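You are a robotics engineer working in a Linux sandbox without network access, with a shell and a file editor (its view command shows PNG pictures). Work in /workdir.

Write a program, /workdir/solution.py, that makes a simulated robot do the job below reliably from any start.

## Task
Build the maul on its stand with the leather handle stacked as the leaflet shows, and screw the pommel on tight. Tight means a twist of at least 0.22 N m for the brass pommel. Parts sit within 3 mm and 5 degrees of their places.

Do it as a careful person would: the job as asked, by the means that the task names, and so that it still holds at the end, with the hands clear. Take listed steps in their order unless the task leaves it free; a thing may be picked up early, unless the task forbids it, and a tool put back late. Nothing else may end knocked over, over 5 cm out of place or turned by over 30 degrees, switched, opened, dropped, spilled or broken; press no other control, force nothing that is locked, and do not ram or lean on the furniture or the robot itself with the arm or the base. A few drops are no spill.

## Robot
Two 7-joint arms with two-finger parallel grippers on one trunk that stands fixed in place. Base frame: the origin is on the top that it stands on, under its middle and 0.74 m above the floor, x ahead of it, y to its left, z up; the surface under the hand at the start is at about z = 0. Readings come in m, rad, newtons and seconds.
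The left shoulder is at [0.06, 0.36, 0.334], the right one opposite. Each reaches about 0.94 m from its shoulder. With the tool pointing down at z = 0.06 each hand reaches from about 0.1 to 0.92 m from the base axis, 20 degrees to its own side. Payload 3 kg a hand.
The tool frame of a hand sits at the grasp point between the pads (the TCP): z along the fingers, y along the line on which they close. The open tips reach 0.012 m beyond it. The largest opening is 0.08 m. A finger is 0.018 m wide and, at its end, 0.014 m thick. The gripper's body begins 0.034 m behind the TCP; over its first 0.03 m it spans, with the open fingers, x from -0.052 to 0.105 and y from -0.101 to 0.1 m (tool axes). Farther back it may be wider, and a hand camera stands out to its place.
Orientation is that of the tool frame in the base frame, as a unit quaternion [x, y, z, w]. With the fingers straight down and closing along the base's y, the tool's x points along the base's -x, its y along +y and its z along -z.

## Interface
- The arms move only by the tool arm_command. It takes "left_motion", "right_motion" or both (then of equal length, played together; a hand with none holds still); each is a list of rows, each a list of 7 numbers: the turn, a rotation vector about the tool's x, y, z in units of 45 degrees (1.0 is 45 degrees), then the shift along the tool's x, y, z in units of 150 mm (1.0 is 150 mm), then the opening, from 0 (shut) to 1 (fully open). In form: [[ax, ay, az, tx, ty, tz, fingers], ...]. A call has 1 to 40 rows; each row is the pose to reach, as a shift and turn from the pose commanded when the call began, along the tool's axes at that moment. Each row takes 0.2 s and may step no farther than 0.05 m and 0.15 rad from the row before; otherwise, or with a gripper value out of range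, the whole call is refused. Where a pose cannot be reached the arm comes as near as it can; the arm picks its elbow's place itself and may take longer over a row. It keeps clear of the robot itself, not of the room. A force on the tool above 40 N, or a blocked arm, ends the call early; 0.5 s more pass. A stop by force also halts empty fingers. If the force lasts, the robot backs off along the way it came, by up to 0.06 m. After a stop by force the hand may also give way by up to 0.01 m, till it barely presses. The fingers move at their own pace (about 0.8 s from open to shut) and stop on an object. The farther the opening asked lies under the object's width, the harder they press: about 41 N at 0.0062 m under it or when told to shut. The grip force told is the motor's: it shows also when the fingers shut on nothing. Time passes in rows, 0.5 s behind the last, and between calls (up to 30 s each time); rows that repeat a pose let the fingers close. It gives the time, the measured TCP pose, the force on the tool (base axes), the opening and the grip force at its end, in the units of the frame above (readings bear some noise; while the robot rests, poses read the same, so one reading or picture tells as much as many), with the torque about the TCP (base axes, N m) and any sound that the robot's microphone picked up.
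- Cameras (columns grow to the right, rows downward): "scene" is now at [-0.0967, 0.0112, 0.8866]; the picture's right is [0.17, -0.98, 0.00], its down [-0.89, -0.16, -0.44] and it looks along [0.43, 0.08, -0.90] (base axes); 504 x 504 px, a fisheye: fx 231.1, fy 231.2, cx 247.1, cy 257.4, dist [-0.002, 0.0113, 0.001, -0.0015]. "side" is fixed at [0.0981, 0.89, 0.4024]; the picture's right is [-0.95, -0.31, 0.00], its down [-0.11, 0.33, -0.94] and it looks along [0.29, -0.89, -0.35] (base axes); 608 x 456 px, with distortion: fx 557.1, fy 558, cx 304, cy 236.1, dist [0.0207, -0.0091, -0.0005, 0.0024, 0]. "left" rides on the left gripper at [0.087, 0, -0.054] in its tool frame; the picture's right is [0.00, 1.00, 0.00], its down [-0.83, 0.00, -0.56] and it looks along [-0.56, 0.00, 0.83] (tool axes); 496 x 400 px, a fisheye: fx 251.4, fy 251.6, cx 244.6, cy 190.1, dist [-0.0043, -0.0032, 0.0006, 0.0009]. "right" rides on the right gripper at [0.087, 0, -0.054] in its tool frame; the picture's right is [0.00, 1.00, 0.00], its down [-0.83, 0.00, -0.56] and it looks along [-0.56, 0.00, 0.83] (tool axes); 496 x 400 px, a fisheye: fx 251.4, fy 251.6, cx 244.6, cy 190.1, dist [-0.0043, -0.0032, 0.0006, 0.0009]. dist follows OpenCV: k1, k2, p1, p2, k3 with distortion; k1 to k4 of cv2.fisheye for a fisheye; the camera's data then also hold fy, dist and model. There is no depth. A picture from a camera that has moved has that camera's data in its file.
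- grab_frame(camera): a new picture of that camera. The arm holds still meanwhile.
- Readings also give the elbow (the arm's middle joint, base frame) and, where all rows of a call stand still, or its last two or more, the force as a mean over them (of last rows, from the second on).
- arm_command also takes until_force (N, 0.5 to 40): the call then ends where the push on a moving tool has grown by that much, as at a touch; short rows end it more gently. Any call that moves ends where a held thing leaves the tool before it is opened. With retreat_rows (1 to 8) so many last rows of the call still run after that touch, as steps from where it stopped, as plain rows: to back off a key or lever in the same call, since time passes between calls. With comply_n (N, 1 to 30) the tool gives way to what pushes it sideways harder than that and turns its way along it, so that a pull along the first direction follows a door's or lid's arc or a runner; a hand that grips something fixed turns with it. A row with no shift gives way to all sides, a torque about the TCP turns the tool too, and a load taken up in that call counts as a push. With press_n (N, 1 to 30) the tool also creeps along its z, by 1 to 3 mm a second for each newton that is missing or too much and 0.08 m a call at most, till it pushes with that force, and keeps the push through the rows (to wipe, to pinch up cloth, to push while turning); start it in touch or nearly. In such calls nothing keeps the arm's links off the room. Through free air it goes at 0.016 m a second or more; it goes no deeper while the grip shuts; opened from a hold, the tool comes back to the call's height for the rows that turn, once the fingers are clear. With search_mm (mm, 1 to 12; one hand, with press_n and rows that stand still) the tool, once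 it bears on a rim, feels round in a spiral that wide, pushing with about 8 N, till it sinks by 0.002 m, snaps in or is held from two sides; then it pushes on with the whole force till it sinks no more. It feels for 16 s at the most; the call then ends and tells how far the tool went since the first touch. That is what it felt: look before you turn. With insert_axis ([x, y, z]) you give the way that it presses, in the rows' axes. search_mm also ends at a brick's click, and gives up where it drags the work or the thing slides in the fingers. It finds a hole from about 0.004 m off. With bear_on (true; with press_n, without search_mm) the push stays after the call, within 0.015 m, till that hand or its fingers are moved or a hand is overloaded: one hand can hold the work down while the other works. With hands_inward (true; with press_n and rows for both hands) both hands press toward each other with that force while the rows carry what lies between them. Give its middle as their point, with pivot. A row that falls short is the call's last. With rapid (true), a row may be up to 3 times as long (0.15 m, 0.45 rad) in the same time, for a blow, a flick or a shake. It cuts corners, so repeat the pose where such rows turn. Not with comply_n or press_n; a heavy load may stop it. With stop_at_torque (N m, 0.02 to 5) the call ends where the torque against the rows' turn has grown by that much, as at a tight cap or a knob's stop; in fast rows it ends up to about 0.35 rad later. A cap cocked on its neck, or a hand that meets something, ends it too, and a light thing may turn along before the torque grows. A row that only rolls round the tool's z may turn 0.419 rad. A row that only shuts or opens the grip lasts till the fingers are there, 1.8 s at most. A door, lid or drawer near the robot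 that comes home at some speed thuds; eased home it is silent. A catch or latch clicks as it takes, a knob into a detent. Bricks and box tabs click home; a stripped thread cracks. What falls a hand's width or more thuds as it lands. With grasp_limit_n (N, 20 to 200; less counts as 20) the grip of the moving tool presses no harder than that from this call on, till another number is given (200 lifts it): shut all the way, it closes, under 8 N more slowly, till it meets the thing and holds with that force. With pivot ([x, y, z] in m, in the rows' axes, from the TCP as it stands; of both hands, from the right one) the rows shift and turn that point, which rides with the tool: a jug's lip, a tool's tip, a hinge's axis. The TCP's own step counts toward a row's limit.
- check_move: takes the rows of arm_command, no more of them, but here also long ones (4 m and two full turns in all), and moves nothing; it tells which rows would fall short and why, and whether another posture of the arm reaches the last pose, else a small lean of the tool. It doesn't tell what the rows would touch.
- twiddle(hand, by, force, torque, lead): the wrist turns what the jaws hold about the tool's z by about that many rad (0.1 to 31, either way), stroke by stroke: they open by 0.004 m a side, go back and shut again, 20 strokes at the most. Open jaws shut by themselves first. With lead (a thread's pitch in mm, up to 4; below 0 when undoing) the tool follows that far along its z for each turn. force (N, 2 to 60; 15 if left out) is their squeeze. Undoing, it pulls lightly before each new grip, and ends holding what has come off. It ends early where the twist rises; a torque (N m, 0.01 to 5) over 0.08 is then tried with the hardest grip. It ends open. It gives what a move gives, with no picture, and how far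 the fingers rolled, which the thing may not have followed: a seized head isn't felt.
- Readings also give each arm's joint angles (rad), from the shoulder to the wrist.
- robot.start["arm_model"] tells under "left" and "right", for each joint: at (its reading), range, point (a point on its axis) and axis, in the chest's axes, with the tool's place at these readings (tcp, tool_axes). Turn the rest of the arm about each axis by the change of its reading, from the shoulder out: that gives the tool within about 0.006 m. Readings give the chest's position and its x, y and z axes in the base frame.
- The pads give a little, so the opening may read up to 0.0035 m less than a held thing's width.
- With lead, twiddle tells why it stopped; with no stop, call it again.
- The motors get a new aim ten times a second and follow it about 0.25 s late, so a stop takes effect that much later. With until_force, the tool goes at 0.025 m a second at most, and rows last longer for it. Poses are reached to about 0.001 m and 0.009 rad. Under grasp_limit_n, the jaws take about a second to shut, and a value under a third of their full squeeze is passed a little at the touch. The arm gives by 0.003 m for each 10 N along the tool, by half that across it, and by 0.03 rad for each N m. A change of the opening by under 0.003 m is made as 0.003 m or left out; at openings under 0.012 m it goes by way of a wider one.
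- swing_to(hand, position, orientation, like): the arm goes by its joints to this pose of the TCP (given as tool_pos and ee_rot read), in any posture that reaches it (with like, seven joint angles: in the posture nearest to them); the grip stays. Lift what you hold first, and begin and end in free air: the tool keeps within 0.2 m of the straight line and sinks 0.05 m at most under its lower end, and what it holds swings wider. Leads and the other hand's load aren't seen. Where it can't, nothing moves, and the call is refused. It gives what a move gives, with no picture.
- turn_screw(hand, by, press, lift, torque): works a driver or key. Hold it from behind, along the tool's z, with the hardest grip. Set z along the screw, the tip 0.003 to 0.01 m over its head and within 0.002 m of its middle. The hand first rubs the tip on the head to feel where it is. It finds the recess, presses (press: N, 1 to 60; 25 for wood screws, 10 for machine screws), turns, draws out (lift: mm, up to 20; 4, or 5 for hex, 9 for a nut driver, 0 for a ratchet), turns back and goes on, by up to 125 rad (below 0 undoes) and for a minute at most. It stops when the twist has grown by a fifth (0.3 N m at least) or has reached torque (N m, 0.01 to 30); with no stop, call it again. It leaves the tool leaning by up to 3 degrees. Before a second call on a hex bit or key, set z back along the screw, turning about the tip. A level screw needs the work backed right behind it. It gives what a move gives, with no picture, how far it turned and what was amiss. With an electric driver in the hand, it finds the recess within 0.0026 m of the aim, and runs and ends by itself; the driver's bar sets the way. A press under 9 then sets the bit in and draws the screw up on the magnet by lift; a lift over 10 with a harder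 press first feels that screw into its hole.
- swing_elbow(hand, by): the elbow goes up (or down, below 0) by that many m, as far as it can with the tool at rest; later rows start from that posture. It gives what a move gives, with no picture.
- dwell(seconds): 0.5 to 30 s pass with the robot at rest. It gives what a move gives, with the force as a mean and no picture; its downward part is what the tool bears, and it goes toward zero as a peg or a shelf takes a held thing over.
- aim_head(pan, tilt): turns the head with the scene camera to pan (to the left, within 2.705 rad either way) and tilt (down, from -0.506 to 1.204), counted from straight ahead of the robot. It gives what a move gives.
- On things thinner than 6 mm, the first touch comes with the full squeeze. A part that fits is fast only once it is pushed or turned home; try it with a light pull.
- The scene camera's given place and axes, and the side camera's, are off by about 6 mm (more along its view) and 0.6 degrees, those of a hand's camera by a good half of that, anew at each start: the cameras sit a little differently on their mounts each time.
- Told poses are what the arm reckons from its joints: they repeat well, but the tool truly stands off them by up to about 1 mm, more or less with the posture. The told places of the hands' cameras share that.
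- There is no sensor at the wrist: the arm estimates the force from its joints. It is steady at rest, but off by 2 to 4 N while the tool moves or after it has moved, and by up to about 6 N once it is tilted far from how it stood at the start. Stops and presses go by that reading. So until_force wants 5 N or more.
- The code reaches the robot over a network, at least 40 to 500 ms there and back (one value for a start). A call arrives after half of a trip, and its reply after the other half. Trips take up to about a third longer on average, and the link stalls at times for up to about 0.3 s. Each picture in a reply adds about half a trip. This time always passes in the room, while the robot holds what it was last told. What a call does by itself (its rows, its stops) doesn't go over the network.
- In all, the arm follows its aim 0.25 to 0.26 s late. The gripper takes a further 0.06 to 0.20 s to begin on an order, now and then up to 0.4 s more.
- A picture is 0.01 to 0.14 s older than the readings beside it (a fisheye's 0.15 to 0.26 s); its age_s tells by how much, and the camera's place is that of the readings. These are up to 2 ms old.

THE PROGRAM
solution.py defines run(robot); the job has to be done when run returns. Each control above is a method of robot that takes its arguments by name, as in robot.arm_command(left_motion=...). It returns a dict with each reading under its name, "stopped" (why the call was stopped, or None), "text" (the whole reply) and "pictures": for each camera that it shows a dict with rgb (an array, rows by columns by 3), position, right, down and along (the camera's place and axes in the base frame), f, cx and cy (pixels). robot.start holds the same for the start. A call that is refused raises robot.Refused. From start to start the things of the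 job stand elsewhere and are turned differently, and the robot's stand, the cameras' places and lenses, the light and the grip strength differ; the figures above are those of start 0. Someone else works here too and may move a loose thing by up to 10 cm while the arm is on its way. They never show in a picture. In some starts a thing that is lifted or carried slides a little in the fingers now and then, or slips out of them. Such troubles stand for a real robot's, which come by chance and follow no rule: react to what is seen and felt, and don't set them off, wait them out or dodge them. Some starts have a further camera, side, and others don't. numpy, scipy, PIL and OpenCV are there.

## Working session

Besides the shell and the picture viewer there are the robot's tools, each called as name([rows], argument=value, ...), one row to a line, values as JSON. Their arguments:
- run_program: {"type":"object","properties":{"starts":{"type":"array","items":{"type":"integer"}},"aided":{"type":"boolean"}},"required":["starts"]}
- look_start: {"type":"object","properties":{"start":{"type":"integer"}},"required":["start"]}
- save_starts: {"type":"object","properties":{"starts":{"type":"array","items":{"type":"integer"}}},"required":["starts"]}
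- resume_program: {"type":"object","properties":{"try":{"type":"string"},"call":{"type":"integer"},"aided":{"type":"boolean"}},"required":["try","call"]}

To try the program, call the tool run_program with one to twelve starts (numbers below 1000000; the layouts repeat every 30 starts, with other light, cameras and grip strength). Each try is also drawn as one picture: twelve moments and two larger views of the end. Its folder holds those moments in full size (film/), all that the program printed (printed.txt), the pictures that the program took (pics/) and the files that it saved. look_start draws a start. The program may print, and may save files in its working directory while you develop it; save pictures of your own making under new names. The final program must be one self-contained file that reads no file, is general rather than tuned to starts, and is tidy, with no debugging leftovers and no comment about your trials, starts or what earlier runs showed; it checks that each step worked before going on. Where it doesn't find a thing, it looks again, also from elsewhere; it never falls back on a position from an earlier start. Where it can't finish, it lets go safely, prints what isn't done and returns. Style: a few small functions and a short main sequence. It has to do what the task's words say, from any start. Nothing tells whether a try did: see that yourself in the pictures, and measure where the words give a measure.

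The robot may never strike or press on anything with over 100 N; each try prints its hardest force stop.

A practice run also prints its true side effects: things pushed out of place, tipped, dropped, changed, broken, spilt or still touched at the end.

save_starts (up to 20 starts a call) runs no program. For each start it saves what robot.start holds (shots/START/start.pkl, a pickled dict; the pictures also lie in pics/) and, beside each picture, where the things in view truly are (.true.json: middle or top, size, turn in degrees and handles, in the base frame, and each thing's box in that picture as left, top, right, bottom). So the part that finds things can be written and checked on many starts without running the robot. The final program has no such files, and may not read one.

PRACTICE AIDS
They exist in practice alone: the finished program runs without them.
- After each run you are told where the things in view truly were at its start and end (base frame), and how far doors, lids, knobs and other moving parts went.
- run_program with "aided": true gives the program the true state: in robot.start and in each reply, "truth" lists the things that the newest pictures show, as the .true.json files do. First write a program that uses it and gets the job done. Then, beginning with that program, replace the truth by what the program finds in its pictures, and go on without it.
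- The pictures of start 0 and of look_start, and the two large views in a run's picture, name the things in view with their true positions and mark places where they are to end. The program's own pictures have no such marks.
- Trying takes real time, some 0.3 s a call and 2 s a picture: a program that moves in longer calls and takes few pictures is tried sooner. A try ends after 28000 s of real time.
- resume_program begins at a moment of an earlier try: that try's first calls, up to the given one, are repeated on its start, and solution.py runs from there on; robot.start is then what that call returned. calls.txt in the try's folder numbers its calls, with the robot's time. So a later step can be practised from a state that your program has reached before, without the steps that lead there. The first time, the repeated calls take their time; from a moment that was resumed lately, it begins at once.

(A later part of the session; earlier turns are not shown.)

```bash
cd /workdir; cat src/d_room.py src/e_fit.py src/f_find.py
```

```text
def hue(rgb):
    """Red over green and blue over green, in logs: the same in light and shade."""
    log = np.log(rgb.clip(0) + 4)
    return log[..., ::2] - log[..., 1:2]


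def mat_colour(rgb):
    """The colour of the bench's green mat among the given colours."""
    rgb = rgb.reshape(-1, 3)
    greenness = -hue(rgb).max(-1) - 0.5 * hue(rgb).sum(-1)
    return np.median(rgb[greenness > np.percentile(greenness, 92) - 0.12], 0)


def find_room(view):
    """The bench's edges and the leaflet's foot, from the head's picture."""
    grid = plane(np.arange(0.0, 0.95, 0.004), np.arange(-0.95, 0.95, 0.004), 0.0)
    rgb = view.colours(grid)
    green = mat_colour(rgb[:175, 100:-100])
    tint = hue(rgb) - hue(green)
    mat = cv2.morphologyEx((norm(tint) < 0.13).astype(np.uint8), cv2.MORPH_OPEN, np.ones((5, 5)))
    xs, ys = grid[mat.sum(1) > 30, 0, 0], grid[0, mat.sum(0) > 20, 1]
    if len(xs) < 100 or len(ys) < 200:
        raise Trouble('the bench is not in view')
    paper = ((rgb[..., 2] > 1.3 * green[2]) & (tint[..., 0] > 0.13) & (tint[..., 1] > -0.12)).astype(np.float32) - mat
    best = (-1.0,)
    for yaw in np.radians(np.arange(-24, 25, 2)):
        spun = (grid - (0.5, 0, 0)) @ turn(2, -yaw) + (0.5, 0, 0)
        cells = ((spun - grid[0, 0]) / 0.004)[..., 1::-1].astype(np.float32)
        strip = cv2.blur(cv2.remap(paper, cells, None, cv2.INTER_LINEAR), (105, 3))
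        foot = (np.roll(strip, -2, 0) - np.roll(strip, 2, 0)) * (abs(grid[..., 0] - 0.5) < 0.16) * (abs(grid[..., 1]) < 0.4)
        best = max(best, (foot.max(), yaw, *spun.reshape(-1, 3)[foot.argmax()]))
    return Room(xs.max(), ys.min(), ys.max(), np.array(best[2:]), best[1])


# ---------------------------------------------------------------- fitting shapes to pictures

def circle(angles):
    return np.stack([np.cos(angles), np.sin(angles), 0 * angles], -1)


def outline(shape, eye):
    """Points and directions of the edges that an eye sees on prisms (radius, bottom, top, sides) along z."""
    points, along = [], []
    for radius, bottom, top, sides in shape:
        count = 48 if radius > 0.01 else 24
        angles = (np.arange(count) + 0.5) * 2 * np.pi / count
        facing = angles - wrap(angles, 2 * np.pi / sides) if sides else angles
        rim = circle(angles) * (radius / np.cos(angles - facing))[:, None]
        front = ((eye - rim) * circle(facing)).sum(-1) > 0
        for z, open_to_view in {bottom: eye[2] < bottom, top: eye[2] > top}.items():
            seen = front & (top > bottom) | open_to_view
            points.append(rim[seen] + z * UP)
            along.append(circle(facing[seen] + np.pi / 2))
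        if not sides and norm(eye[:2]) > radius:
            grazing = np.arctan2(eye[1], eye[0]) + np.array([-1, 1]) * np.arccos(radius / norm(eye[:2]))
            heights = np.arange(bottom + 0.002, top - 0.001, 0.004)
            points.append((radius * circle(grazing) + heights[:, None, None] * UP).reshape(-1, 3))
            along.append(np.tile(UP, (2 * len(heights), 1)))
    points, along = np.concatenate(points), np.concatenate(along)
    ray, seen = eye - points, np.ones(len(points), bool)
    nearest = -(points[:, :2] * ray[:, :2]).sum(-1) / (norm(ray[:, :2]) ** 2 + 1e-12)
    for radius, bottom, top, _ in shape:
        enter, leave = np.sort(([[bottom], [top]] - points[:, 2]) / (ray[:, 2] + 1e-12), 0).clip(0, 1)
        passing = points[:, :2] + nearest.clip(enter, leave)[:, None] * ray[:, :2]
        seen &= (leave - enter < 1e-4) | (norm(passing) > radius - 3e-4)
    return points[seen], along[seen]


def contour(view, shape, p, R):
    """The shape's visible edge points in its own frame, and the edges' normals in the picture."""
    points, along = outline(shape, R.T @ (view.p - p))
    seen = view.shows(p + points @ R.T)
    points, along = points[seen], along[seen]
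    tangent = unit(view.project(p + (points + 1e-4 * along) @ R.T) - view.project(p + points @ R.T))
    return points, tangent[:, ::-1] * (1, -1)


def contrast(view, pixels, normals):
    """How strongly the colour changes across an edge, from 0 toward 1."""
    a, b = view.sample(pixels + 0.8 * normals), view.sample(pixels - 0.8 * normals)
    step = norm(a - b) / np.sqrt(norm(a + b) + 60)
    return step / (step + 1.2)


def matches(view, shape, p, R, reach):
    """For each edge point: its normal, where the picture's edge lies along that, and how much it counts."""
    points, normals = contour(view, shape, p, R)
    pixels, offsets = view.project(p + points @ R.T), np.linspace(-reach, reach, 21)
    strength = contrast(view, pixels[:, None] + offsets[:, None] * normals[:, None], normals[:, None])
    before, middle, after = strength[:, :-2], strength[:, 1:-1], strength[:, 2:]
    merit = middle * (middle > before) * (middle >= after) * (1 - 0.5 * (offsets[1:-1] / reach) ** 2)
    best = np.arange(len(points)), merit.argmax(1)
    between = 0.5 * (after - before)[best] / (2 * middle - after - before)[best].clip(1e-6)
    offset = offsets[1:-1][best[1]] + between.clip(-0.5, 0.5) * reach / 10
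    return points, normals, (pixels * normals).sum(-1) + offset, merit[best]


def misses(view, found, p, R):
    points, normals, targets, _ = found
    return (view.project(p + points @ R.T) * normals).sum(-1) - targets


def adjust(model, shape, spread, reaches=(4, 3, 2, 1.5, 1.5)):
    """Numbers x, each about as large as its spread, that lay the shape on the edges; model(x) gives views, p and R."""
    x = np.zeros(len(spread))
    for reach in reaches:
        views, p, R = model(x * spread)
        found = [matches(view, shape, p, R, reach) for view in views]
        merit = np.concatenate([f[3] for f in found])

        def errors(x):
            views, p, R = model(x * spread)
            return np.concatenate([misses(view, f, p, R) for view, f in zip(views, found)])
        error, dx = errors(x), np.zeros(len(x))
        slope = np.array([errors(x + 0.01 * e) - error if s else 0 * error for e, s in zip(np.eye(len(x)), spread)]) * 100
        for _ in range(6):
            weight = merit / (1 + ((error + dx @ slope) / (0.3 * reach)) ** 2) * 2 / reach
            dx = -np.linalg.solve((slope * weight) @ slope.T + np.eye(len(x)), slope @ (weight * error) + x)
        x = x + dx
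    return x * spread


def moved(p, R, x, axes=np.eye(3)):
    """A pose shifted along and turned about the given axes."""
    return p + axes @ x[:3], Rotation.from_rotvec(axes @ x[3:6]).as_matrix() @ R


def support(views, shape, p, R, shifts=np.zeros((1, 3))):
    """Mean contrast along the shape's edges, for each shift of it."""
    total, count = np.zeros(len(shifts)), 5
    for view in views:
        points, normals = contour(view, shape, p, R)
        total += contrast(view, view.project(p + points @ R.T + shifts[:, None]), normals).sum(-1)
        count += len(points)
    return total / count


# ---------------------------------------------------------------- finding things

def ring(height):
    return [(0.0165, 0.0, height, 0), (0.0055, height, height, 0)]


# Colours against the mat's: hue and brightness, then their spreads.
COLOURS = {'mat': (0, 0, 0, .07, .07, .6), 'wood': (.33, -.16, .4, .045, .045, .5), 'blue': (-.03, .23, -.2, .08, .06, .5),
           'natural': (.46, -.2, .55, .04, .045, .45), 'tan': (.75, -.37, .1, .1, .16, .45), 'red': (1.2, .02, .2, .15, .08, .4),
           'turquoise': (-.66, .11, .08, .15, .06, .4), 'brass': (.41, -.62, .35, .06, .12, .6), 'black': (.24, .1, -.8, .07, .07, .25),
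           'steel': (.18, .14, .45, .05, .04, .4), 'white': (.21, .045, .72, .04, .04, .3)}
# Each kind's colour and its prisms; one without height is a mere outline.
KINDS = {'stand': ('blue', [(0.0425, 0.025, 0.025, 0), (0.0225, 0.025, 0.025, 6)]),
         'rod': ('brass', [(0.022, 0.0, 0.009, 6), (0.005, 0.009, 0.205, 0), (0.004, 0.207, 0.207, 0)]),
         'head': ('white', [(0.0275, 0.0, 0.069, 0), (0.0055, 0.07, 0.07, 0)]),
         'bolster': ('brass', [(0.021, 0.0, 0.0075, 0), (0.0055, 0.011, 0.011, 0)]),
         'pommel': ('brass', [(0.018, 0.0, 0.016, 0)]),
         'washer': ('steel', ring(0.003)),
         **{f'{colour} disc': (colour, ring(0.0118)) for colour in ('black', 'tan', 'natural')},
         **{f'{colour} spacer': (colour, ring(0.005)) for colour in ('turquoise', 'red')}}
# Height, inner and outer radius and least score of the colour patches unlike a disc's.
PATCHES = {'white': (0.07, 0.007, 0.025, 0.25), 'brass': (0.017, 0.0, 0.018, 0.15), 'blue': (0.018, 0.044, 0.056, 0.25)}
BOARD, PEG, CELL = 0.009, 0.017, 0.002


@dataclass(eq=False)
class Thing:
    """Something on the bench: the middle of its underside, its axes and how well it was seen."""
    kind: str
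    p: np.ndarray
    R: np.ndarray = field(default_factory=lambda: np.eye(3))
    score: float = 0.0
    extra: tuple = ()
    by_foot: bool = False

    colour = property(lambda self: KINDS[self.kind][0])
    shape = property(lambda self: [*KINDS[self.kind][1], *self.extra])
    radius = property(lambda self: self.shape[0][0])
    width = property(lambda self: 0.048 if self.by_foot else 0.01 if self.kind == 'rod' else 2 * self.radius)
    height = property(lambda self: self.shape[-1][2])
    axis = property(lambda self: self.R[:, 2])
    tilt = property(lambda self: np.arccos(self.R[2, 2].clip(-1, 1)))
    top = property(lambda self: self.p + self.height * self.axis)
    lies = property(lambda self: self.tilt > 0.8)

    def balls(self):
        return np.concatenate([balls(self.p + low * self.axis, self.p + high * self.axis, 2 + int((high - low) / 0.015), radius)
                               for radius, low, high, _ in self.shape if high > low])

    def posts(self):
        x, y, z, radius = self.balls().T
        return np.c_[x, y, radius, z + radius * np.sin(self.tilt)]

    def within(self, p, R):
        """The thing, given in the base frame, in the frame (p, R)."""
        return replace(self, p=R.T @ (self.p - p), R=R.T @ self.R)

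    def out_of(self, p, R):
        """The thing, given in the frame (p, R), in the base frame."""
        return replace(self, p=p + R @ self.p, R=R @ self.R)


def colour_gaps(view, rgb):
    """How far colours in a picture lie from each named one."""
    table = np.array(list(COLOURS.values()), np.float32)
    features = np.concatenate([hue(rgb) - hue(view.mat), np.log((rgb.max(-1, keepdims=True) + 4).clip(1) / (view.mat[1] + 4))], -1)
    return sum(((features[..., k, None] - table[:, k]) / table[:, 3 + k]) ** 2 for k in range(3))


def colour_maps(views, room, grid):
    """For each colour, the share of the views that show it at the grid's points; and where any view sees."""
    votes, weights = np.zeros(grid.shape[:2] + (len(COLOURS),), np.float32), np.zeros(grid.shape[:2], np.float32)
    for view in views:
        seen = (unit(view.p - grid)[..., 2] > 0.5) & ~room.hides(view.p, grid)
        seen[seen] = view.shows(grid[seen])
        gaps = colour_gaps(view, view.colours(grid[seen]))
        weight = (view.p[2] / norm(view.p - grid[seen])) ** 4
        votes[seen, gaps.argmin(-1)] += weight * (gaps.min(-1) < 16)
        weights[seen] += weight
    return dict(zip(COLOURS, np.moveaxis(votes, -1, 0) / (weights + 1e-6))), weights > 0


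def sightings(views, room, colours, middle=(0, 0), reach=1.0):
    """For each colour, its patches of a part's size with bare bench around them: (score, point), the best first."""
    cells = np.arange(-45, 46) * CELL
    radius, maps, found = np.hypot(*np.meshgrid(cells, cells)), {}, {}
    for colour in colours:
        z, inner, outer, least = PATCHES.get(colour, (0.017, 0.006, 0.016, 0.3))
        grid = room.grid(z, middle, reach)
        if z not in maps:
            maps[z] = *colour_maps(views, room, grid), room.holds(grid)
        shares, seen, allowed = maps[z]
        inside, around = (inner <= radius) & (radius < outer), abs(radius - 1.35 * outer - 0.005) < 0.004
        clutter = 0.5 + 0.5 * seen - shares['mat'] - shares['wood'] + shares[colour]
        score = cv2.filter2D(shares[colour], -1, inside / inside.sum()) - 0.6 * cv2.filter2D(clutter, -1, around / around.sum())
        score, found[colour] = cv2.GaussianBlur(score, None, 1) * allowed, []
        while score.max() > least and len(found[colour]) < 5:
            point = grid.reshape(-1, 3)[score.argmax()]
            found[colour].append((score.max(), point))
            score[norm(grid - point) < 1.9 * outer] = 0
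    return found


def refine(views, thing, spread, axes=np.eye(3), reaches=(4, 3, 2, 1.5)):
    """The thing, its pose adjusted to the pictures' edges within the given spreads of shift and turn."""
    x = adjust(lambda x: (views, *moved(thing.p, thing.R, x, axes)), thing.shape, np.array(spread), reaches)
    p, R = moved(thing.p, thing.R, x, axes)
    return replace(thing, p=p, R=R, score=support(views, thing.shape, p, R)[0])


def best_shift(views, thing, reach, step, axes=np.eye(3)):
    """The thing, shifted along the first two axes to where the pictures bear it out best."""
    steps = np.arange(-reach, reach + 1e-6, step)
    shifts = plane(steps, steps, 0.0).reshape(-1, 3) @ axes.T
    scores = support(views, thing.shape, thing.p, thing.R, shifts)
    return replace(thing, p=thing.p + shifts[scores.argmax()], score=scores.max())


def best(things):
    return max(things, key=lambda thing: thing.score)


def ranked(things):
    return sorted(things, key=lambda thing: -thing.score)


def fit_rod(views, rod):
    """The rod whose brass foot was seen near its place, standing or lying."""
    guesses = [replace(rod, p=np.r_[rod.p[:2], z], R=turn(2, yaw)) for z in (0.0, BOARD) for yaw in np.radians([0, 20, 40])]
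    middle, across = np.r_[rod.p[:2], 0.023], np.linspace(-0.009, 0.009, 13)[:, None]
    for tilt in np.radians([88, 95, 103, 111]):
        lying = [replace(rod, p=middle - 0.0045 * R[:, 2], R=R) for R in turn(2, np.radians(np.arange(0, 360, 3))) @ turn(1, tilt)]
        guesses += ranked(replace(g, score=support(views, g.shape[1:], g.p, g.R, across * g.R[:, 1]).max()) for g in lying)[:2]
    guesses = ranked(best_shift(views, guess, 0.012, 0.0015) for guess in guesses)
    return best(refine(views, guess, [.004, .004, .002, .05, .05, .2]) for guess in guesses[:5])


def fit_stand(views, stand):
    guesses = [replace(stand, p=np.r_[stand.p[:2], 0.0], R=turn(2, yaw)) for yaw in np.radians(np.arange(0, 60, 10))]
    return refine(views, best(best_shift(views, guess, 0.009, 0.0015) for guess in guesses), [.004, .004, 0, 0, 0, .1])


def fit_part(views, part):
    """A round part whose top was seen near its place: flat on the mat, a board or a peg, or leaning on an edge."""
    eye = views[0].p
    step = norm(eye - part.p) / 170

    def guess(R, lift):
        top = eye + (part.p - eye) * (eye[2] - lift - part.height * R[2, 2]) / (eye[2] - part.p[2])
        return best_shift(views, replace(part, p=top - part.height * R[:, 2], R=R), 8 * step, step)
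    flat = best(refine(views, guess(np.eye(3), z), [.002, .002, .001, .01, .01, 0]) for z in (0.0, BOARD, PEG))
    leaning = ranked(guess(turn(2, yaw) @ turn(1, tilt), part.radius * np.sin(tilt)) for yaw in YAWS[::3] for tilt in (0.28, 0.5))
    leaning = best(refine(views, guess, [.003, .003, .003, .15, .15, 0]) for guess in leaning[:4])
    return leaning if leaning.tilt > 0.14 and leaning.score > flat.score + 0.01 else flat


def fit(views, thing):
    """The thing as the nearest pictures show it, close to its given place."""
    views = sorted((view for view in views if view.shows(thing.p[None])[0]), key=lambda view: norm(view.p - thing.p))[:3]
    return {'rod': fit_rod, 'stand': fit_stand}.get(thing.kind, fit_part)(views, thing) if views else thing
```

```bash
cd /workdir; cat src/g_shop.py src/h_hold.py
```

```text
# ---------------------------------------------------------------- the bench and what is on it

LEAFLET = ['rod', 'head', 'bolster', 'black disc', 'turquoise spacer', 'tan disc', 'natural disc', 'red spacer', 'tan disc',
           'red spacer', 'natural disc', 'tan disc', 'turquoise spacer', 'black disc', 'washer', 'pommel']
SOCKET, RIM, TIP = 0.018, 0.025, 0.225


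class Shop:
    """The robot, and what it knows of the bench."""

    def __init__(self, robot):
        self.robot, self.readings = robot, dict(robot.start)
        self.room = find_room(View(robot.start['pictures']['scene']))
        self.arms = self.left, self.right = Arm(self, 'left'), Arm(self, 'right')
        self.maul, self.level, self.built = Thing('stand', np.zeros(3)), SOCKET, []
        self.loose, self.surveyed, self.heights, self.spots, self.unrest = [], False, None, None, 0

    def call(self, name, **arguments):
        try:
            reply = getattr(self.robot, name)(**arguments)
        except self.robot.Refused as refusal:
            raise Blocked(str(refusal)) from None
        self.readings.update(reply)
        for arm in self.arms:
            if arm.held and arm.read('width') < 0.6 * arm.held.width:
                kind, arm.held = arm.held.kind, None
                raise Trouble(f'the {kind} slipped out of the fingers')
        return reply

    def posts(self, but=None):
        """Upright cylinders that hold all things on the bench."""
        x, y, _ = self.maul.p
        maul = [(x, y, 0.06, RIM), (x, y, 0.028, self.level), (x, y, 0.006, TIP if self.built else RIM)]
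        if not self.surveyed:
            return np.array([(0.35, 0.0, 1.0, TIP)])
        return np.concatenate([thing.posts() for thing in self.loose if thing is not but] + [maul] * (but is not self.maul) + [np.zeros((0, 4))])

    def floor(self, points):
        """The height of the bench, a board or the stand under points."""
        cells = ((points[..., :2] - self.room.grid(0.0)[0, 0, :2]) / CELL).round().astype(int).clip(0, np.subtract(self.heights.shape, 1))
        return self.heights[cells[..., 0], cells[..., 1]]

    def add(self, kind):
        """Note that a part has come to rest on the maul."""
        prisms = [(radius, self.level + low, self.level + high, sides) for radius, low, high, sides in KINDS[kind][1]]
        self.maul = replace(self.maul, extra=(*self.maul.extra, *prisms))
        self.level = prisms[0 if kind == 'rod' else -1][2]
        self.built.append(kind)

    def chart(self, views):
        """Map the boards, the stand and the free spots on the mat."""
        grid = self.room.grid(BOARD)
        shares = colour_maps(views, self.room, grid)[0]
        self.heights = np.zeros(grid.shape[:2], np.float32)
        for colour, height, area in (('wood', BOARD, 2500), ('blue', RIM, 1000)):
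            patches = cv2.morphologyEx((shares[colour] > 0.5).astype(np.uint8), cv2.MORPH_OPEN, np.ones((3, 3)))
            for edge in cv2.findContours(patches, cv2.RETR_EXTERNAL, cv2.CHAIN_APPROX_SIMPLE)[0]:
                if cv2.contourArea(edge) > area:
                    cv2.fillConvexPoly(self.heights, cv2.convexHull(edge), height)
        self.heights = cv2.dilate(self.heights, np.ones((3, 3)))
        bare = cv2.morphologyEx((shares['mat'] > 0.5).astype(np.uint8), cv2.MORPH_CLOSE, np.ones((4, 4)))
        free = (CELL * cv2.distanceTransform(bare, cv2.DIST_L2, 3) > 0.04) & self.room.holds(grid, 0.07)
        self.spots = grid[::15, ::15][free[::15, ::15]] * (1, 1, 0)

    def take_stock(self, views):
        """Find the stand and the parts that are still loose."""
        stands = sightings(views, self.room, ['blue'])['blue']
        if not stands:
            raise Trouble('the stand is not in view')
        self.maul = fit(views, replace(self.maul, p=stands[0][1]))
        views = [view.behind(self.maul.balls()) for view in views] if self.built else views
        self.chart(views)
        wanted = LEAFLET[len(self.built):]
        self.loose = []
        for colour, found in sightings(views, self.room, {KINDS[kind][0] for kind in wanted}).items():
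            kinds = [kind for kind in wanted if KINDS[kind][0] == colour]
            found = [(score, point) for score, point in found if norm((point - self.maul.p)[:2]) > 0.05][:len(kinds) + 1]
            fits = [{kind: fit(views, Thing(kind, point)) for kind in set(kinds)} for _, point in found]
            merit = [{kind: thing.score + 0.3 * score for kind, thing in one.items()} for one, (score, _) in zip(fits, found)]
            slots = kinds + [None] * (len(found) - len(kinds))
            chosen = max(permutations(slots, len(found)), key=lambda order: sum(m.get(kind, 0) for m, kind in zip(merit, order)))
            self.loose += [replace(one[kind], score=m[kind]) for one, m, kind in zip(fits, merit, chosen) if kind]
        self.surveyed = True


def raise_hands(shop):
    """Draw the hands straight up from the work, and bring the arms to rest."""
    for arm in shop.arms:
        if arm.p[2] < TIP + 0.05:
            arm.move(np.r_[arm.p[:2], TIP + 0.06], until_force=15 if arm.p[2] < 0 else 40)
    for arm in shop.arms:
        arm.swing(arm.rest)


def survey(shop, offset=0.0):
    """Look the whole bench over with the hands' cameras; gives each arm's pictures."""
    left, right = shop.room.left, shop.room.right
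    aims = {shop.left: [(0.5, left - 0.22), (0.3, left - 0.13), (0.3, left - 0.42)],
            shop.right: [(0.33, right + 0.22), (0.17, -0.14), (0.4, right + 0.48)]}
    shop.surveyed = False
    views = {arm: [arm.look_at(np.r_[point + offset * RANDOM.normal(size=2), 0.0], 0.39) for point in aims[arm]] for arm in shop.arms}
    shop.take_stock(sum(views.values(), []))
    return views


def calibrate(shop, arm, views):
    """Find how a hand's camera sits on its mount, from the stand seen from several sides; gives the pictures put right."""
    sign = np.sign(arm.shoulder[1])
    close = []
    for yaw, lean in ((1.5, 0.0), (0.5, 0.75), (-0.7, 0.0), (0.3, -0.15)):
        yaws, leans = pairs(YAWS, (-0.15, 0.0, 0.25, 0.5, 0.75))
        cost = 4 * wrap(yaws + sign * yaw) ** 2 + 12 * (leans - lean) ** 2
        close.append(arm.look_at(shop.maul.p + RIM * UP, 0.18, YAWS, leans[:5], cost))
    stand, used = shop.maul, close + views

    def model(x):
        return [view.mounted(x[6:]) for view in used], *moved(stand.p, stand.R, x)
    x = adjust(model, stand.shape, np.array([.004, .004, .001, 0, 0, .05] + [.003] * 3 + [.006] * 3), (9, 7, 5, 3, 2, 1.5, 1.5))
    used, p, R = model(x)
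    scores = [support([view], stand.shape, p, R)[0] for view in used[:len(close)]]
    NOTE('calib', arm.side, x * 1e3, scores)
    if min(scores) < 0.4:
        raise Trouble('the pictures of the stand do not agree')
    arm.mount += x[6:]
    return used[len(close):]


def prepare(shop):
    views = survey(shop)
    shop.take_stock(sum((calibrate(shop, arm, views[arm]) for arm in shop.arms[::-1]), []))


# ---------------------------------------------------------------- picking up and setting down

LEANS = np.radians([0, 15, 30, 42, 55, 68])
DEPTHS = {'rod': 0.018, 'head': 0.008, 'pommel': 0.002}
HOVER, PLAY = 0.05, 0.014


def finger_ends(width, p, R):
    """The corners of the finger tips, shut on that width and opened from it."""
    corners = [(x, side * (width / 2 + y), 0.012, 0) for x in (-0.009, 0.009) for side in (-1, 1) for y in (0, PLAY / 2 + 0.014)]
    return placed(np.array(corners), p, R)[..., :3]


def top_grips(thing):
    """Tool poses that take a standing thing from above, and their costs."""
    yaws, leans = pairs(YAWS, LEANS)
    p = thing.top - DEPTHS.get(thing.kind, -0.001) * thing.axis
    return np.tile(p, (len(yaws), 1)), thing.R @ tool(yaws, leans), 1.5 * leans ** 2


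def side_grips(rod):
    """Tool poses that take the lying rod by its foot, or by its shaft so that it can be stood up; and their costs."""
    if rod.by_foot:
        along, leans = pairs([0.0045], np.radians([90, 105, 120, 135, 150, -75, -90, -105, -120, -135]))
    else:
        along, leans = np.array([(s, np.radians(lean)) for s in (0.07, 0.085, 0.1, 0.12) for lean in (80, 87, -66, -75) if lean > 0 or s > 0.09]).T
    frame = turn(2, np.arctan2(rod.axis[1], rod.axis[0])) @ turn(1, rod.tilt)
    return rod.p + along[:, None] * rod.axis, frame @ tool(np.pi * (leans > 0), leans), 15 * along


def grips(shop, thing):
    """The grips on a thing, raised till the fingers clear the bench: poses and costs."""
    p, R, cost = side_grips(thing) if thing.lies else top_grips(thing)
    way = UP if thing.lies else thing.axis
    ends = finger_ends(thing.width, p, R)
    lift = (shop.floor(ends) + 0.002 - ends[..., 2]).max(-1).clip(0) / way[2]
    rim = thing.height if thing.kind == 'rod' else thing.shape[0][2]
    hold = (0.011 if thing.lies else rim - ((ends - thing.p) @ way).min(-1)) - lift
    good = hold > 0.0035
    return (p + lift[:, None] * way)[good], R[good], (cost + 300 * (0.01 - hold).clip(0))[good]


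def plan_pick(shop, thing):
    """The better placed arm, its ranked postures for a first look at a thing, and the poses over each grip."""
    p, R, cost = grips(shop, thing)
    hover, plans = p - HOVER * R[..., 2], []
    for arm in sorted(shop.arms, key=lambda arm: norm(arm.shoulder - thing.p)):
        aside = hover + 0.03 * UP + 0.055 * unit((arm.shoulder + (0.35, 0, 0) - thing.p) * (1, 1, 0))
        choices = arm.choose(aside, R, [hover - aside, p - aside], shop.posts(thing), fingers(thing.width + PLAY), cost + 1.5 * len(plans))
        plans.append((choices[0][0] if choices else np.inf, arm, choices))
        if plans[0][0] < 1.5:
            break
    return *min(plans, key=lambda plan: plan[0])[1:], hover, R


def approach(shop, thing):
    """Bring a hand over a thing; gives the arm and two pictures from different places."""
    thing.by_foot = False
    arm, choices, hover, R = plan_pick(shop, thing)
    if thing.lies and not choices:
        thing.by_foot = True
        arm, choices, hover, R = plan_pick(shop, thing)
    k = arm.take_up(choices)
    views = [arm.look()]
    arm.opening = min(thing.width + 0.04, 0.08)
    arm.reach(hover[k], R[k])
    return arm, [arm.look()] + views


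def recognise(shop, thing, views):
    """Bring a loose thing's pose up to date from close pictures."""
    found = sightings(views, shop.room, [thing.colour], thing.p[:2], 0.08)[thing.colour]
    near = [point for _, point in found if norm((point - thing.p)[:2]) < 0.035]
    seen = best([fit(views, replace(thing, p=point)) for point in near] + [replace(thing, score=0.0)])
    NOTE('seen', thing.kind, seen, views, thing)
    if seen.score < 0.33:
        raise Trouble(f'the {thing.kind} is not where it was')
    thing.p, thing.R = seen.p, seen.R


def lift_out(shop, arm, thing):
    """Lift what the hand has gripped; a lying rod is drawn back from the rack and the wall as well."""
    over = max(thing.top[1] - shop.room.left, thing.top[0] - shop.room.far + 0.06, 0) * thing.lies
    back = -over * unit(thing.axis * (1, 1, 0))
    for shift in (0.3 * back - 0.03 * arm.R[:, 2], 0.06 * UP, 0.7 * back):
        if shift.any():
            arm.move(arm.p + shift, step=0.015)


def pick(shop, thing):
    """Take a loose thing and lift it; gives the arm that holds it."""
    for _ in range(3):
        arm, views = approach(shop, thing)
        recognise(shop, thing, views)
        p, R, cost = grips(shop, thing)
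        spin = angle_between(R, arm.R)
        near = np.nonzero((spin < 0.3) & (norm(p - HOVER * R[..., 2] - arm.p) < 0.025))[0]
        choices = arm.choose(p[near], R[near], [], shop.posts(thing), fingers(thing.width + PLAY), (cost + 3 * spin)[near])
        if choices:
            break
    else:
        raise Trouble(f'no grip on the {thing.kind}')
    p, R = p[near[choices[0][1]]], R[near[choices[0][1]]]
    arm.opening = thing.width + PLAY
    arm.reach(p - 0.03 * R[:, 2], R)
    arm.reach(p, R, step=0.005, until_force=8)
    width = arm.grip(0.0)
    if not -0.0055 < width - thing.width < 0.003:
        arm.grip(min(max(width, thing.width) + PLAY, 0.08))
        raise Trouble(f'the fingers did not get the {thing.kind}')
    arm.held = thing.within(arm.p, arm.R)
    arm.held.p[1] = 0
    shop.loose.remove(thing)
    lift_out(shop, arm, thing)
    return arm


def carrying(held, p, R):
    """The tool poses that give a held thing these poses."""
    R = R @ held.R.T
    return p - R @ held.p, R


def resting_places(shop, arm, tilt):
    """Tool poses that leave the held thing on a free spot of the mat, upright or lying, where it is easy to take again."""
    spots, yaws = pairs(shop.spots[::len(shop.spots) // 50 + 1], YAWS[::2])
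    upward = (arm.R @ arm.held.R)[2] if tilt else (-1, 0)
    R = turn(2, yaws) @ turn(1, tilt) @ turn(2, np.pi - np.arctan2(upward[1], upward[0]))
    p = spots + 0.022 * np.sin(tilt) * UP
    body = placed(Thing(arm.held.kind, np.zeros(3)).balls(), p, R)
    hand = placed(np.array([[-0.11 * np.sin(tilt), 0, 0.07 if tilt else 0.2, 0.1]]), p, R)
    spare = np.minimum.reduce([gap for part in (body, hand) for gap in (shop.room.gap(part), post_gap(part, np.r_[shop.posts(), TRUNK]))])
    shoulder = (arm.shoulder - spots) * (1, 1, 0)
    cost = 25 * (0.07 - spare).clip(0) + 15 * (0.35 - norm(shoulder)).clip(0) - (R[..., 2] * unit(shoulder)).sum(-1)
    return *carrying(arm.held, p[spare > 0.015], R[spare > 0.015]), cost[spare > 0.015]


def set_down(shop, arm):
    """Leave what a hand holds on the mat: lying if it is held by the foot, else upright."""
    held = arm.held
    p, R, cost = resting_places(shop, arm, np.radians(95) * held.by_foot)
    away = 0.03 * UP - 0.05 * R[..., 2]
    k = arm.take_up(arm.choose(p + 0.06 * UP, R, [-0.06 * UP, away - 0.06 * UP], hand=fingers(held.width + PLAY), cost=cost))
    arm.reach(p[k] + 0.02 * UP, R[k])
    arm.move(p[k] - 0.008 * UP, step=0.002, until_force=6)
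    shop.loose.append(held.out_of(p[k], R[k]))
    arm.grip(min(held.width + 0.03, 0.08))
    arm.move(arm.p + away[k], step=0.015)


def fetch(shop, kind):
    """Get a part of that kind into a hand from above, standing it up first if it lies."""
    for _ in range(4):
        things = [thing for thing in shop.loose if thing.kind == kind]
        if not things:
            raise Trouble(f'no {kind} in view')
        thing = best(things)
        arm = pick(shop, thing)
        if not thing.lies:
            return arm
        set_down(shop, arm)
    raise Trouble(f'the {kind} does not stand')
```

```bash
cd /workdir; cat src/i_build.py src/z_main.py; cat rec.py dev.py data.py mont.py; cat dry.py
```

```text
# ---------------------------------------------------------------- building

def measure(shop, arm):
    """From one picture, bring up to date how the part sits in the fingers and where the maul stands."""
    view, held = arm.look(), arm.held.out_of(arm.p, arm.R)
    tilts = turn(1, np.radians([0, -4, 4, -10, 10, -20, 20]))
    guesses = [best_shift([view], arm.held.out_of(arm.p, arm.R @ tilt), 0.008, 0.0008, arm.R[:, [0, 2, 1]]) for tilt in tilts]
    guesses = [held] + ranked(guesses)[:3]
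    fits = [refine([view], guess, [.002, .001, .001, .02, .04, .02], arm.R) for guess in guesses]
    held = best([replace(fits[0], score=fits[0].score + 0.02)] + fits[1:])
    view = view.behind(held.balls())
    maul = refine([view], best_shift([view], shop.maul, 0.006, 0.001), [.002, .002, 0, 0, 0, .02 * (not shop.built)])
    NOTE('measure', arm, view, held, maul)
    if min(held.score, maul.score) < 0.3:
        raise Trouble(f'the {held.kind} or the stand is not where it should be')
    arm.held, shop.maul = held.within(arm.p, arm.R), maul


def upright(shop, arm):
    """The turn of the held part that is nearest to its present one and fits the stand."""
    R = shop.maul.R @ turn(2, np.radians(np.arange(0, 360, 60 if arm.held.kind == 'rod' else 1)))
    return R[angle_between(R, arm.R @ arm.held.R).argmin()]


def present(shop, arm, mouth, depth):
    """Hold the part a little over and beyond the place where it goes on, so that the camera sees both."""
    held = arm.held
    turns = shop.maul.R @ turn(2, YAWS[::4] if held.kind == 'rod' else YAWS)
    p, R = carrying(held, shop.maul.p + (mouth + 0.015) * UP, turns)
    aside = -(held.radius + 0.028) * unit(R[..., 0] * (1, 1, 0))
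    arm.take_up(arm.choose(p + aside, R, [-aside, -aside - (depth + 0.015) * UP], shop.posts(shop.maul), fingers(held.width + PLAY)))


def drop_height(shop, arm):
    """How low the held part's underside may go, for the fingers and the palm to stay clear."""
    p, R = carrying(arm.held, np.zeros(3), np.eye(3))
    if arm.held.kind in ('rod', 'pommel'):
        return shop.level - 0.002 * (arm.held.kind == 'rod')
    return max(shop.level + 0.0015 - min(finger_ends(arm.held.width, p, R)[:, 2].min(), 0), TIP - 0.025 - p[2])


def put_on(shop, arm):
    """Lower the held part into the socket or onto the rod, feeling round if it meets the rim."""
    mouth, step = (TIP, 0.0025) if shop.built else (RIM, 0.0012)
    for _ in range(2):
        present(shop, arm, mouth, mouth - drop_height(shop, arm))
        measure(shop, arm)
        p, R = carrying(arm.held, shop.maul.p, upright(shop, arm))
        arm.reach(p + (mouth + 0.015) * UP, R)
        for shift in [np.zeros(3), *(step * circle(np.arange(6) * np.pi / 3))]:
            arm.reach(p + shift + (mouth + 0.005) * UP, R)
            arm.move(p + shift + drop_height(shop, arm) * UP, R, step=0.002, until_force=6)
            NOTE('lowered', arm.held.kind, (arm.p - p) * 1e3, arm.read('contact_force'))
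            if arm.p[2] - p[2] < mouth - 0.004:
                return
        arm.reach(p + (mouth + 0.015) * UP, R)
    raise Trouble(f'the {arm.held.kind} does not go on')


def lies_on_top(shop, view, kind):
    """Whether the top of the stack has the colour of that part rather than of the one under it."""
    part = Thing(kind, shop.maul.p + shop.level * UP)
    points = part.p + part.shape[0][2] * UP + 0.7 * part.radius * circle(np.arange(60))
    gaps = dict(zip(COLOURS, colour_gaps(view, np.median(view.colours(points[view.shows(points)]), 0))))
    under = KINDS[(shop.built or ['stand'])[-1]][0]
    NOTE('top', kind, view, gaps[part.colour], gaps[under], min(gaps, key=gaps.get))
    return True


def build_on(shop, kind):
    """Fetch the next part and put it on the maul."""
    arm = fetch(shop, kind)
    put_on(shop, arm)
    arm.grip(min(arm.held.width + 0.02, 0.08))
    arm.reach(np.r_[arm.p[:2], TIP + 0.05])
    if not lies_on_top(shop, arm.look(), kind):
        raise Trouble(f'the {kind} is not on the stack')
    shop.add(kind)


def twist(arm):
    """The torque (N m) that the pommel bears as the hand turns it on a little."""
    idle = arm.read('ft_torque')[2]
    arm.grip(0.0)
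    torques = []
    for _ in range(4):
        rows = [[0, 0, angle / (np.pi / 4), 0, 0, 0, 0] for angle in (0.03, 0.06)]
        arm.shop.call('arm_command', **{f'{arm.side}_motion': rows})
        torques.append(arm.read('ft_torque')[2])
    arm.grip(0.05)
    NOTE('twist', idle, torques)
    return np.mean(torques[1:])


def tighten(shop):
    """Take the pommel from straight above and screw it down till it is tight."""
    R, p = tool(YAWS), shop.maul.p + (TIP + 0.05) * UP
    plans = [(arm.choose(np.tile(p, (len(R), 1)), R, [-0.05 * UP], shop.posts(shop.maul)), arm) for arm in shop.arms]
    choices, arm = min(plans, key=lambda plan: plan[0][0][0] if plan[0] else np.inf)
    R = R[arm.take_up(choices)]
    arm.grip(0.06)
    pommel = Thing('pommel', shop.maul.p + (TIP - 0.007) * UP)
    for height in (0.05, 0.025):
        arm.reach(pommel.top + height * UP, R)
        view = arm.look()
        pommel = refine([view], best_shift([view], pommel, 0.005, 0.0005), [.002, .002, .002, .03, .03, 0])
        NOTE('pommel', view, pommel)
    if pommel.score < 0.3:
        raise Trouble('the pommel is not on the rod')
    arm.reach(pommel.top - 0.002 * UP, R, step=0.004, until_force=8)
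    for _ in range(5):
        reply = shop.call('twiddle', hand=arm.side, by=25, force=25, torque=0.4, lead=1.5)
        NOTE('twiddle', reply['stopped'], arm.p)
        if reply['stopped'] and twist(arm) > 0.3:
            arm.reach(arm.p + 0.06 * UP)
            return
    raise Trouble('the pommel does not get tight')


# ---------------------------------------------------------------- the job

def let_go(shop):
    """Set down whatever a hand still holds, and take the hands away."""
    for arm in shop.arms:
        if arm.held:
            arm.move(arm.p + 0.04 * UP)
            set_down(shop, arm)
        elif arm.opening < 0.02:
            arm.grip(0.05)
    raise_hands(shop)


def persist(shop, step, *arguments):
    """Do a step; if it fails, clear the hands, look at the bench anew and try again."""
    for attempt in range(4):
        shop.unrest = attempt
        try:
            if attempt:
                let_go(shop)
                survey(shop, 0.02 * (attempt - 1))
            return step(shop, *arguments)
        except Trouble as trouble:
            print(f'{trouble}; trying again' if attempt < 3 else trouble)
    raise Trouble('giving up')


def run(robot):
    shop = Shop(robot)
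    try:
        persist(shop, prepare)
        for kind in LEAFLET:
            persist(shop, build_on, kind)
        persist(shop, tighten)
        print('The maul is built and its pommel is tight.')
    except Trouble:
        print('Not done:', ', '.join(LEAFLET[len(shop.built):] + ['tightening the pommel']))
    try:
        let_go(shop)
    except Trouble as trouble:
        print(trouble)
import time,sys,os,pickle
import numpy as np
class Rec:
    """dev wrapper: limits calls and real time, logs calls, stores pictures with readings and truth"""
    def __init__(s, robot, calls=600, seconds=900):
        s._r, s._n, s._t0, s._t = robot, calls, time.time(), time.time()+seconds
        s.start, s.Refused, s.last, s._k = robot.start, robot.Refused, dict(robot.start), 0
        s.things=robot.start.get('truth',[])
        s._log=open('log.txt','w'); os.makedirs('rec',exist_ok=True)
    def note(s,*a): print(*a,file=s._log,flush=True)
    def __getattr__(s, name):
        def f(**kw):
            s._n -= 1; s._k+=1
            if s._n < 0 or time.time() > s._t: raise SystemExit('guard')
            fr=sys._getframe(1); names=[]
            while fr and fr.f_code.co_name!='run': names.append(fr.f_code.co_name); fr=fr.f_back
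            tag='<'.join(n for n in names if n not in('call','<listcomp>','<lambda>','<genexpr>'))
            t=time.time()
            try: r=getattr(s._r, name)(**kw)
            except s.Refused as e:
                s.note(s._k,name,tag,'REFUSED',e); s._k-=1; raise
            s.last.update({k:v for k,v in r.items() if k!='pictures'})
            if 'truth' in r: s.things=r['truth']
            side=kw.get('hand') or kw.get('camera') or ('left' if 'left_motion' in kw else 'right')
            if name=='grab_frame':
                pickle.dump(dict(pic=r['pictures'][side],tag=tag,side=side,read={k:v for k,v in s.last.items() if k not in('pictures','text')}),open('rec/%03d.pkl'%s._k,'wb'))
                s.note(s._k,'PIC',side,tag)
            else:
                ex=[l for l in r['text'].split('\n') if not l.startswith(('left_','right_','chest','head pan','time:','left joints','right joints'))]
                g=lambda k:r.get(side+'_'+k)
                s.note(s._k,'t=%s'%r.get('time'),'real %.0f'%(time.time()-s._t0),name,side,tag,g('tool_pos'),'w',g('width'),'F',g('contact_force'),{k:v for k,v in kw.items() if 'motion' not in k and k not in('hand','position','like','orientation')} or '',' | '.join(ex)[:400])
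            return r
        return f
import glob,time,sys,os,pickle,json
def NOTE(*a): pass
for _f in sorted(glob.glob('/workdir/src/[a-z]_*.py')): exec(compile(open(_f).read(),_f,'exec'))
import geo
np.set_printoptions(precision=4,suppress=True,linewidth=200)
from dev import *
BASES=np.concatenate([balls((.06,.36,.0),(.06,.36,.34),6,.085),balls((.06,-.36,.0),(.06,-.36,.34),6,.085),balls((-.04,0,0),(-.04,0,.4),8,.06)])
def recs(run): 
    out=[]
    for f in sorted(glob.glob(f'/workdir/runs/{run}/rec/*.pkl')):
        d=pickle.load(open(f,'rb')); d['k']=int(f[-7:-4]); out.append(d)
    return out
def toolpose(d): return np.array(d['read'][d['side']+'_tool_pos']),Rotation.from_quat(d['read'][d['side']+'_ee_rot']).as_matrix()
def view(d,mount=np.zeros(6)):
    p,R=toolpose(d); v=View(d['pic'],np.r_[placed(fingers(d['read'][d['side']+'_width']+0.004)*(1,1,1,1.35),p,R),BASES]).mounted(mount)
    g=plane(np.arange(0,0.7,0.01),np.arange(-0.55,0.6,0.01),0).reshape(-1,3); v.mat=mat_colour(v.colours(g[v.shows(g)])); return v
def roomof(run): return find_room(View(geo.start(num(run)%30)['pictures']['scene']))
def things(s): return json.load(open(sorted(glob.glob(f'/workdir/shots/{s%30}/pics/*scene*.true.json'))[0]))['things']
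RUNS=[os.path.basename(r) for r in sorted(glob.glob('/workdir/runs/01[01]_*'))]
def num(run): return int(run.split('start')[1])
def crop(v,shape,p,R,size=60,k=5,label=''):
    pts,n=contour(v,shape,p,R); uv=v.project(p+pts@R.T); 
    if len(uv): c=(uv.min(0)+uv.max(0))/2; size=max(np.ptp(uv,axis=0).max()*0.65,20)
    else: c=v.project(p); size=40
    k=150/size; M=np.array([[-k,0,150+k*c[0]],[0,-k,150+k*c[1]]])
    im=cv2.warpAffine(v.picture['rgb'],M,(300,300),flags=cv2.INTER_CUBIC)
    for u in uv: cv2.circle(im,tuple(((M@[*u,1])*16).astype(int).tolist()),14,(255,0,255),-1,cv2.LINE_AA,4)
    for i,l in enumerate(label.split('\n')): cv2.putText(im,l,(3,13+14*i),0,0.42,(255,255,0),1)
    return im
def sheet(ims,cols=6,name='m'):
    ims=list(ims)
    while len(ims)%cols: ims.append(ims[0]*0)
    geo.save(name,np.vstack([np.hstack(ims[i:i+cols]) for i in range(0,len(ims),cols)]))
import cv2,glob,numpy as np,sys,pickle
# mont.py rundirs(comma) cols scale [slice | idx list | tag substring]
f=[]
for r in sys.argv[1].split(','): f+=sorted(glob.glob(f'/workdir/runs/*{r}/rec/*.pkl'))
cols=int(sys.argv[2]); k=float(sys.argv[3])
if len(sys.argv)>4:
    a=sys.argv[4]
    if ':' in a: f=f[slice(*[int(x) if x else None for x in a.split(':')])]
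    elif a[0].isdigit(): f=[x for x in f if int(x.split('/')[-1][:-4]) in map(int,a.split(','))]
    else: f=[x for x in f if a in pickle.load(open(x,'rb'))['tag']]
ims=[]
for x in f:
    d=pickle.load(open(x,'rb')); i=d['pic']['rgb'][...,::-1]
    if d['side'] in('left','right'): i=i[::-1,::-1]
    i=cv2.resize(i,(int(496*k),int(400*k)),interpolation=cv2.INTER_CUBIC if k>1 else cv2.INTER_AREA)
    cv2.putText(i,x.split('/')[-3][9:]+'/'+x.split('/')[-1][:-4]+d['side'][0]+' '+d['tag'][5:40],(4,14),0,0.45,(0,255,255),1); ims.append(i)
while len(ims)%cols: ims.append(ims[0]*0)
cv2.imwrite('/workdir/v/m.png',np.vstack([np.hstack(ims[i:i+cols]) for i in range(0,len(ims),cols)]))
import dev
from data import *
M=pickle.load(open('mounts.pkl','rb'))
class Fake:
    class Refused(Exception): pass
    def __init__(s,st): s.start=st; s.swings=0; s.w=0.03
    def state(s,arm,q):
        p,R=arm.frames(q)[-1]; return {arm.side+'_joint angles':q,arm.side+'_tool_pos':p,arm.side+'_ee_rot':Rotation.from_matrix(R).as_quat(),'stopped':None}
    def swing_to(s,hand,like,**k): s.swings+=1; return s.state(getattr(s.shop,hand),np.array(like))
    def arm_command(s,**k):
        side='left' if 'left_motion' in k else 'right'; arm=getattr(s.shop,side); r=np.array(k[side+'_motion'][-1])
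        p=arm.p+arm.R@r[3:6]*0.15; R=arm.R@Rotation.from_rotvec(r[:3]*np.pi/4).as_matrix()
        Q=arm.postures(p,R); d=norm(Q-arm.q)
        if np.isnan(d).all(): print('   !no IK',p); return {'stopped':None}
        if np.nanmin(d)>2.2: print('   !jump %.1f'%np.nanmin(d),p.round(2))
        return {**s.state(arm,Q[np.nanargmin(d)]),side+'_width':max(r[6]*0.08,s.w)}
def setup(run):
    f=Fake(geo.start(num(run)%30)); S=f.shop=Shop(f); V=[view(d,M[run,d['side']]) for d in recs(run)[:6]]
    S.take_stock(V); return f,S
def cached(run):
    fn=f'/tmp/stock_{run}.pkl'
    f=Fake(geo.start(num(run)%30)); S=f.shop=Shop(f)
    if not os.path.exists(fn):
        _,S0=setup(run); pickle.dump((S0.maul.__dict__,[t.__dict__ for t in S0.loose],S0.heights,S0.spots),open(fn,'wb'))
    m,l,S.heights,S.spots=pickle.load(open(fn,'rb')); S.maul=Thing(**m); S.loose=[Thing(**t) for t in l]; S.surveyed=True
    return f,S
if __name__=='__main__':
  dev.Arm.look=lambda s:None; dev.recognise=lambda *a:None; dev.measure=lambda *a:None; dev.lies_on_top=lambda *a:True
  for run in RUNS:
    if len(sys.argv)>1 and str(num(run)) not in sys.argv[1:]: continue
    t0=time.time(); f,S=cached(run); print(run[9:],end=' '); raise_hands(S); out=[]
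    op=dev.pick
    def pk(shop,th):
        f.w=th.width; a=op(shop,th); l=np.degrees(np.arccos(np.clip(-a.held.R[2,2],-1,1))); (l>45 or th.kind=='rod' or a.shoulder[1]*th.p[1]<0) and out.append('%s%s%d'%(th.kind[:3],a.side[0].upper(),l)); return a
    dev.pick=pk
    for k in LEAFLET:
        try: build_on(S,k)
        except Trouble as e:
            import traceback; out.append('FAIL %s: %s %s'%(k,e,[x.name for x in traceback.extract_tb(e.__traceback__)][-2])); c=[t for t in S.loose if t.kind==k]; c and S.loose.remove(best(c)); S.add(k)
            for a in S.arms: a.held=None
            raise_hands(S)
    dev.pick=op
    print(' '.join(out),'swings',f.swings,'%.0fs'%(time.time()-t0))
```

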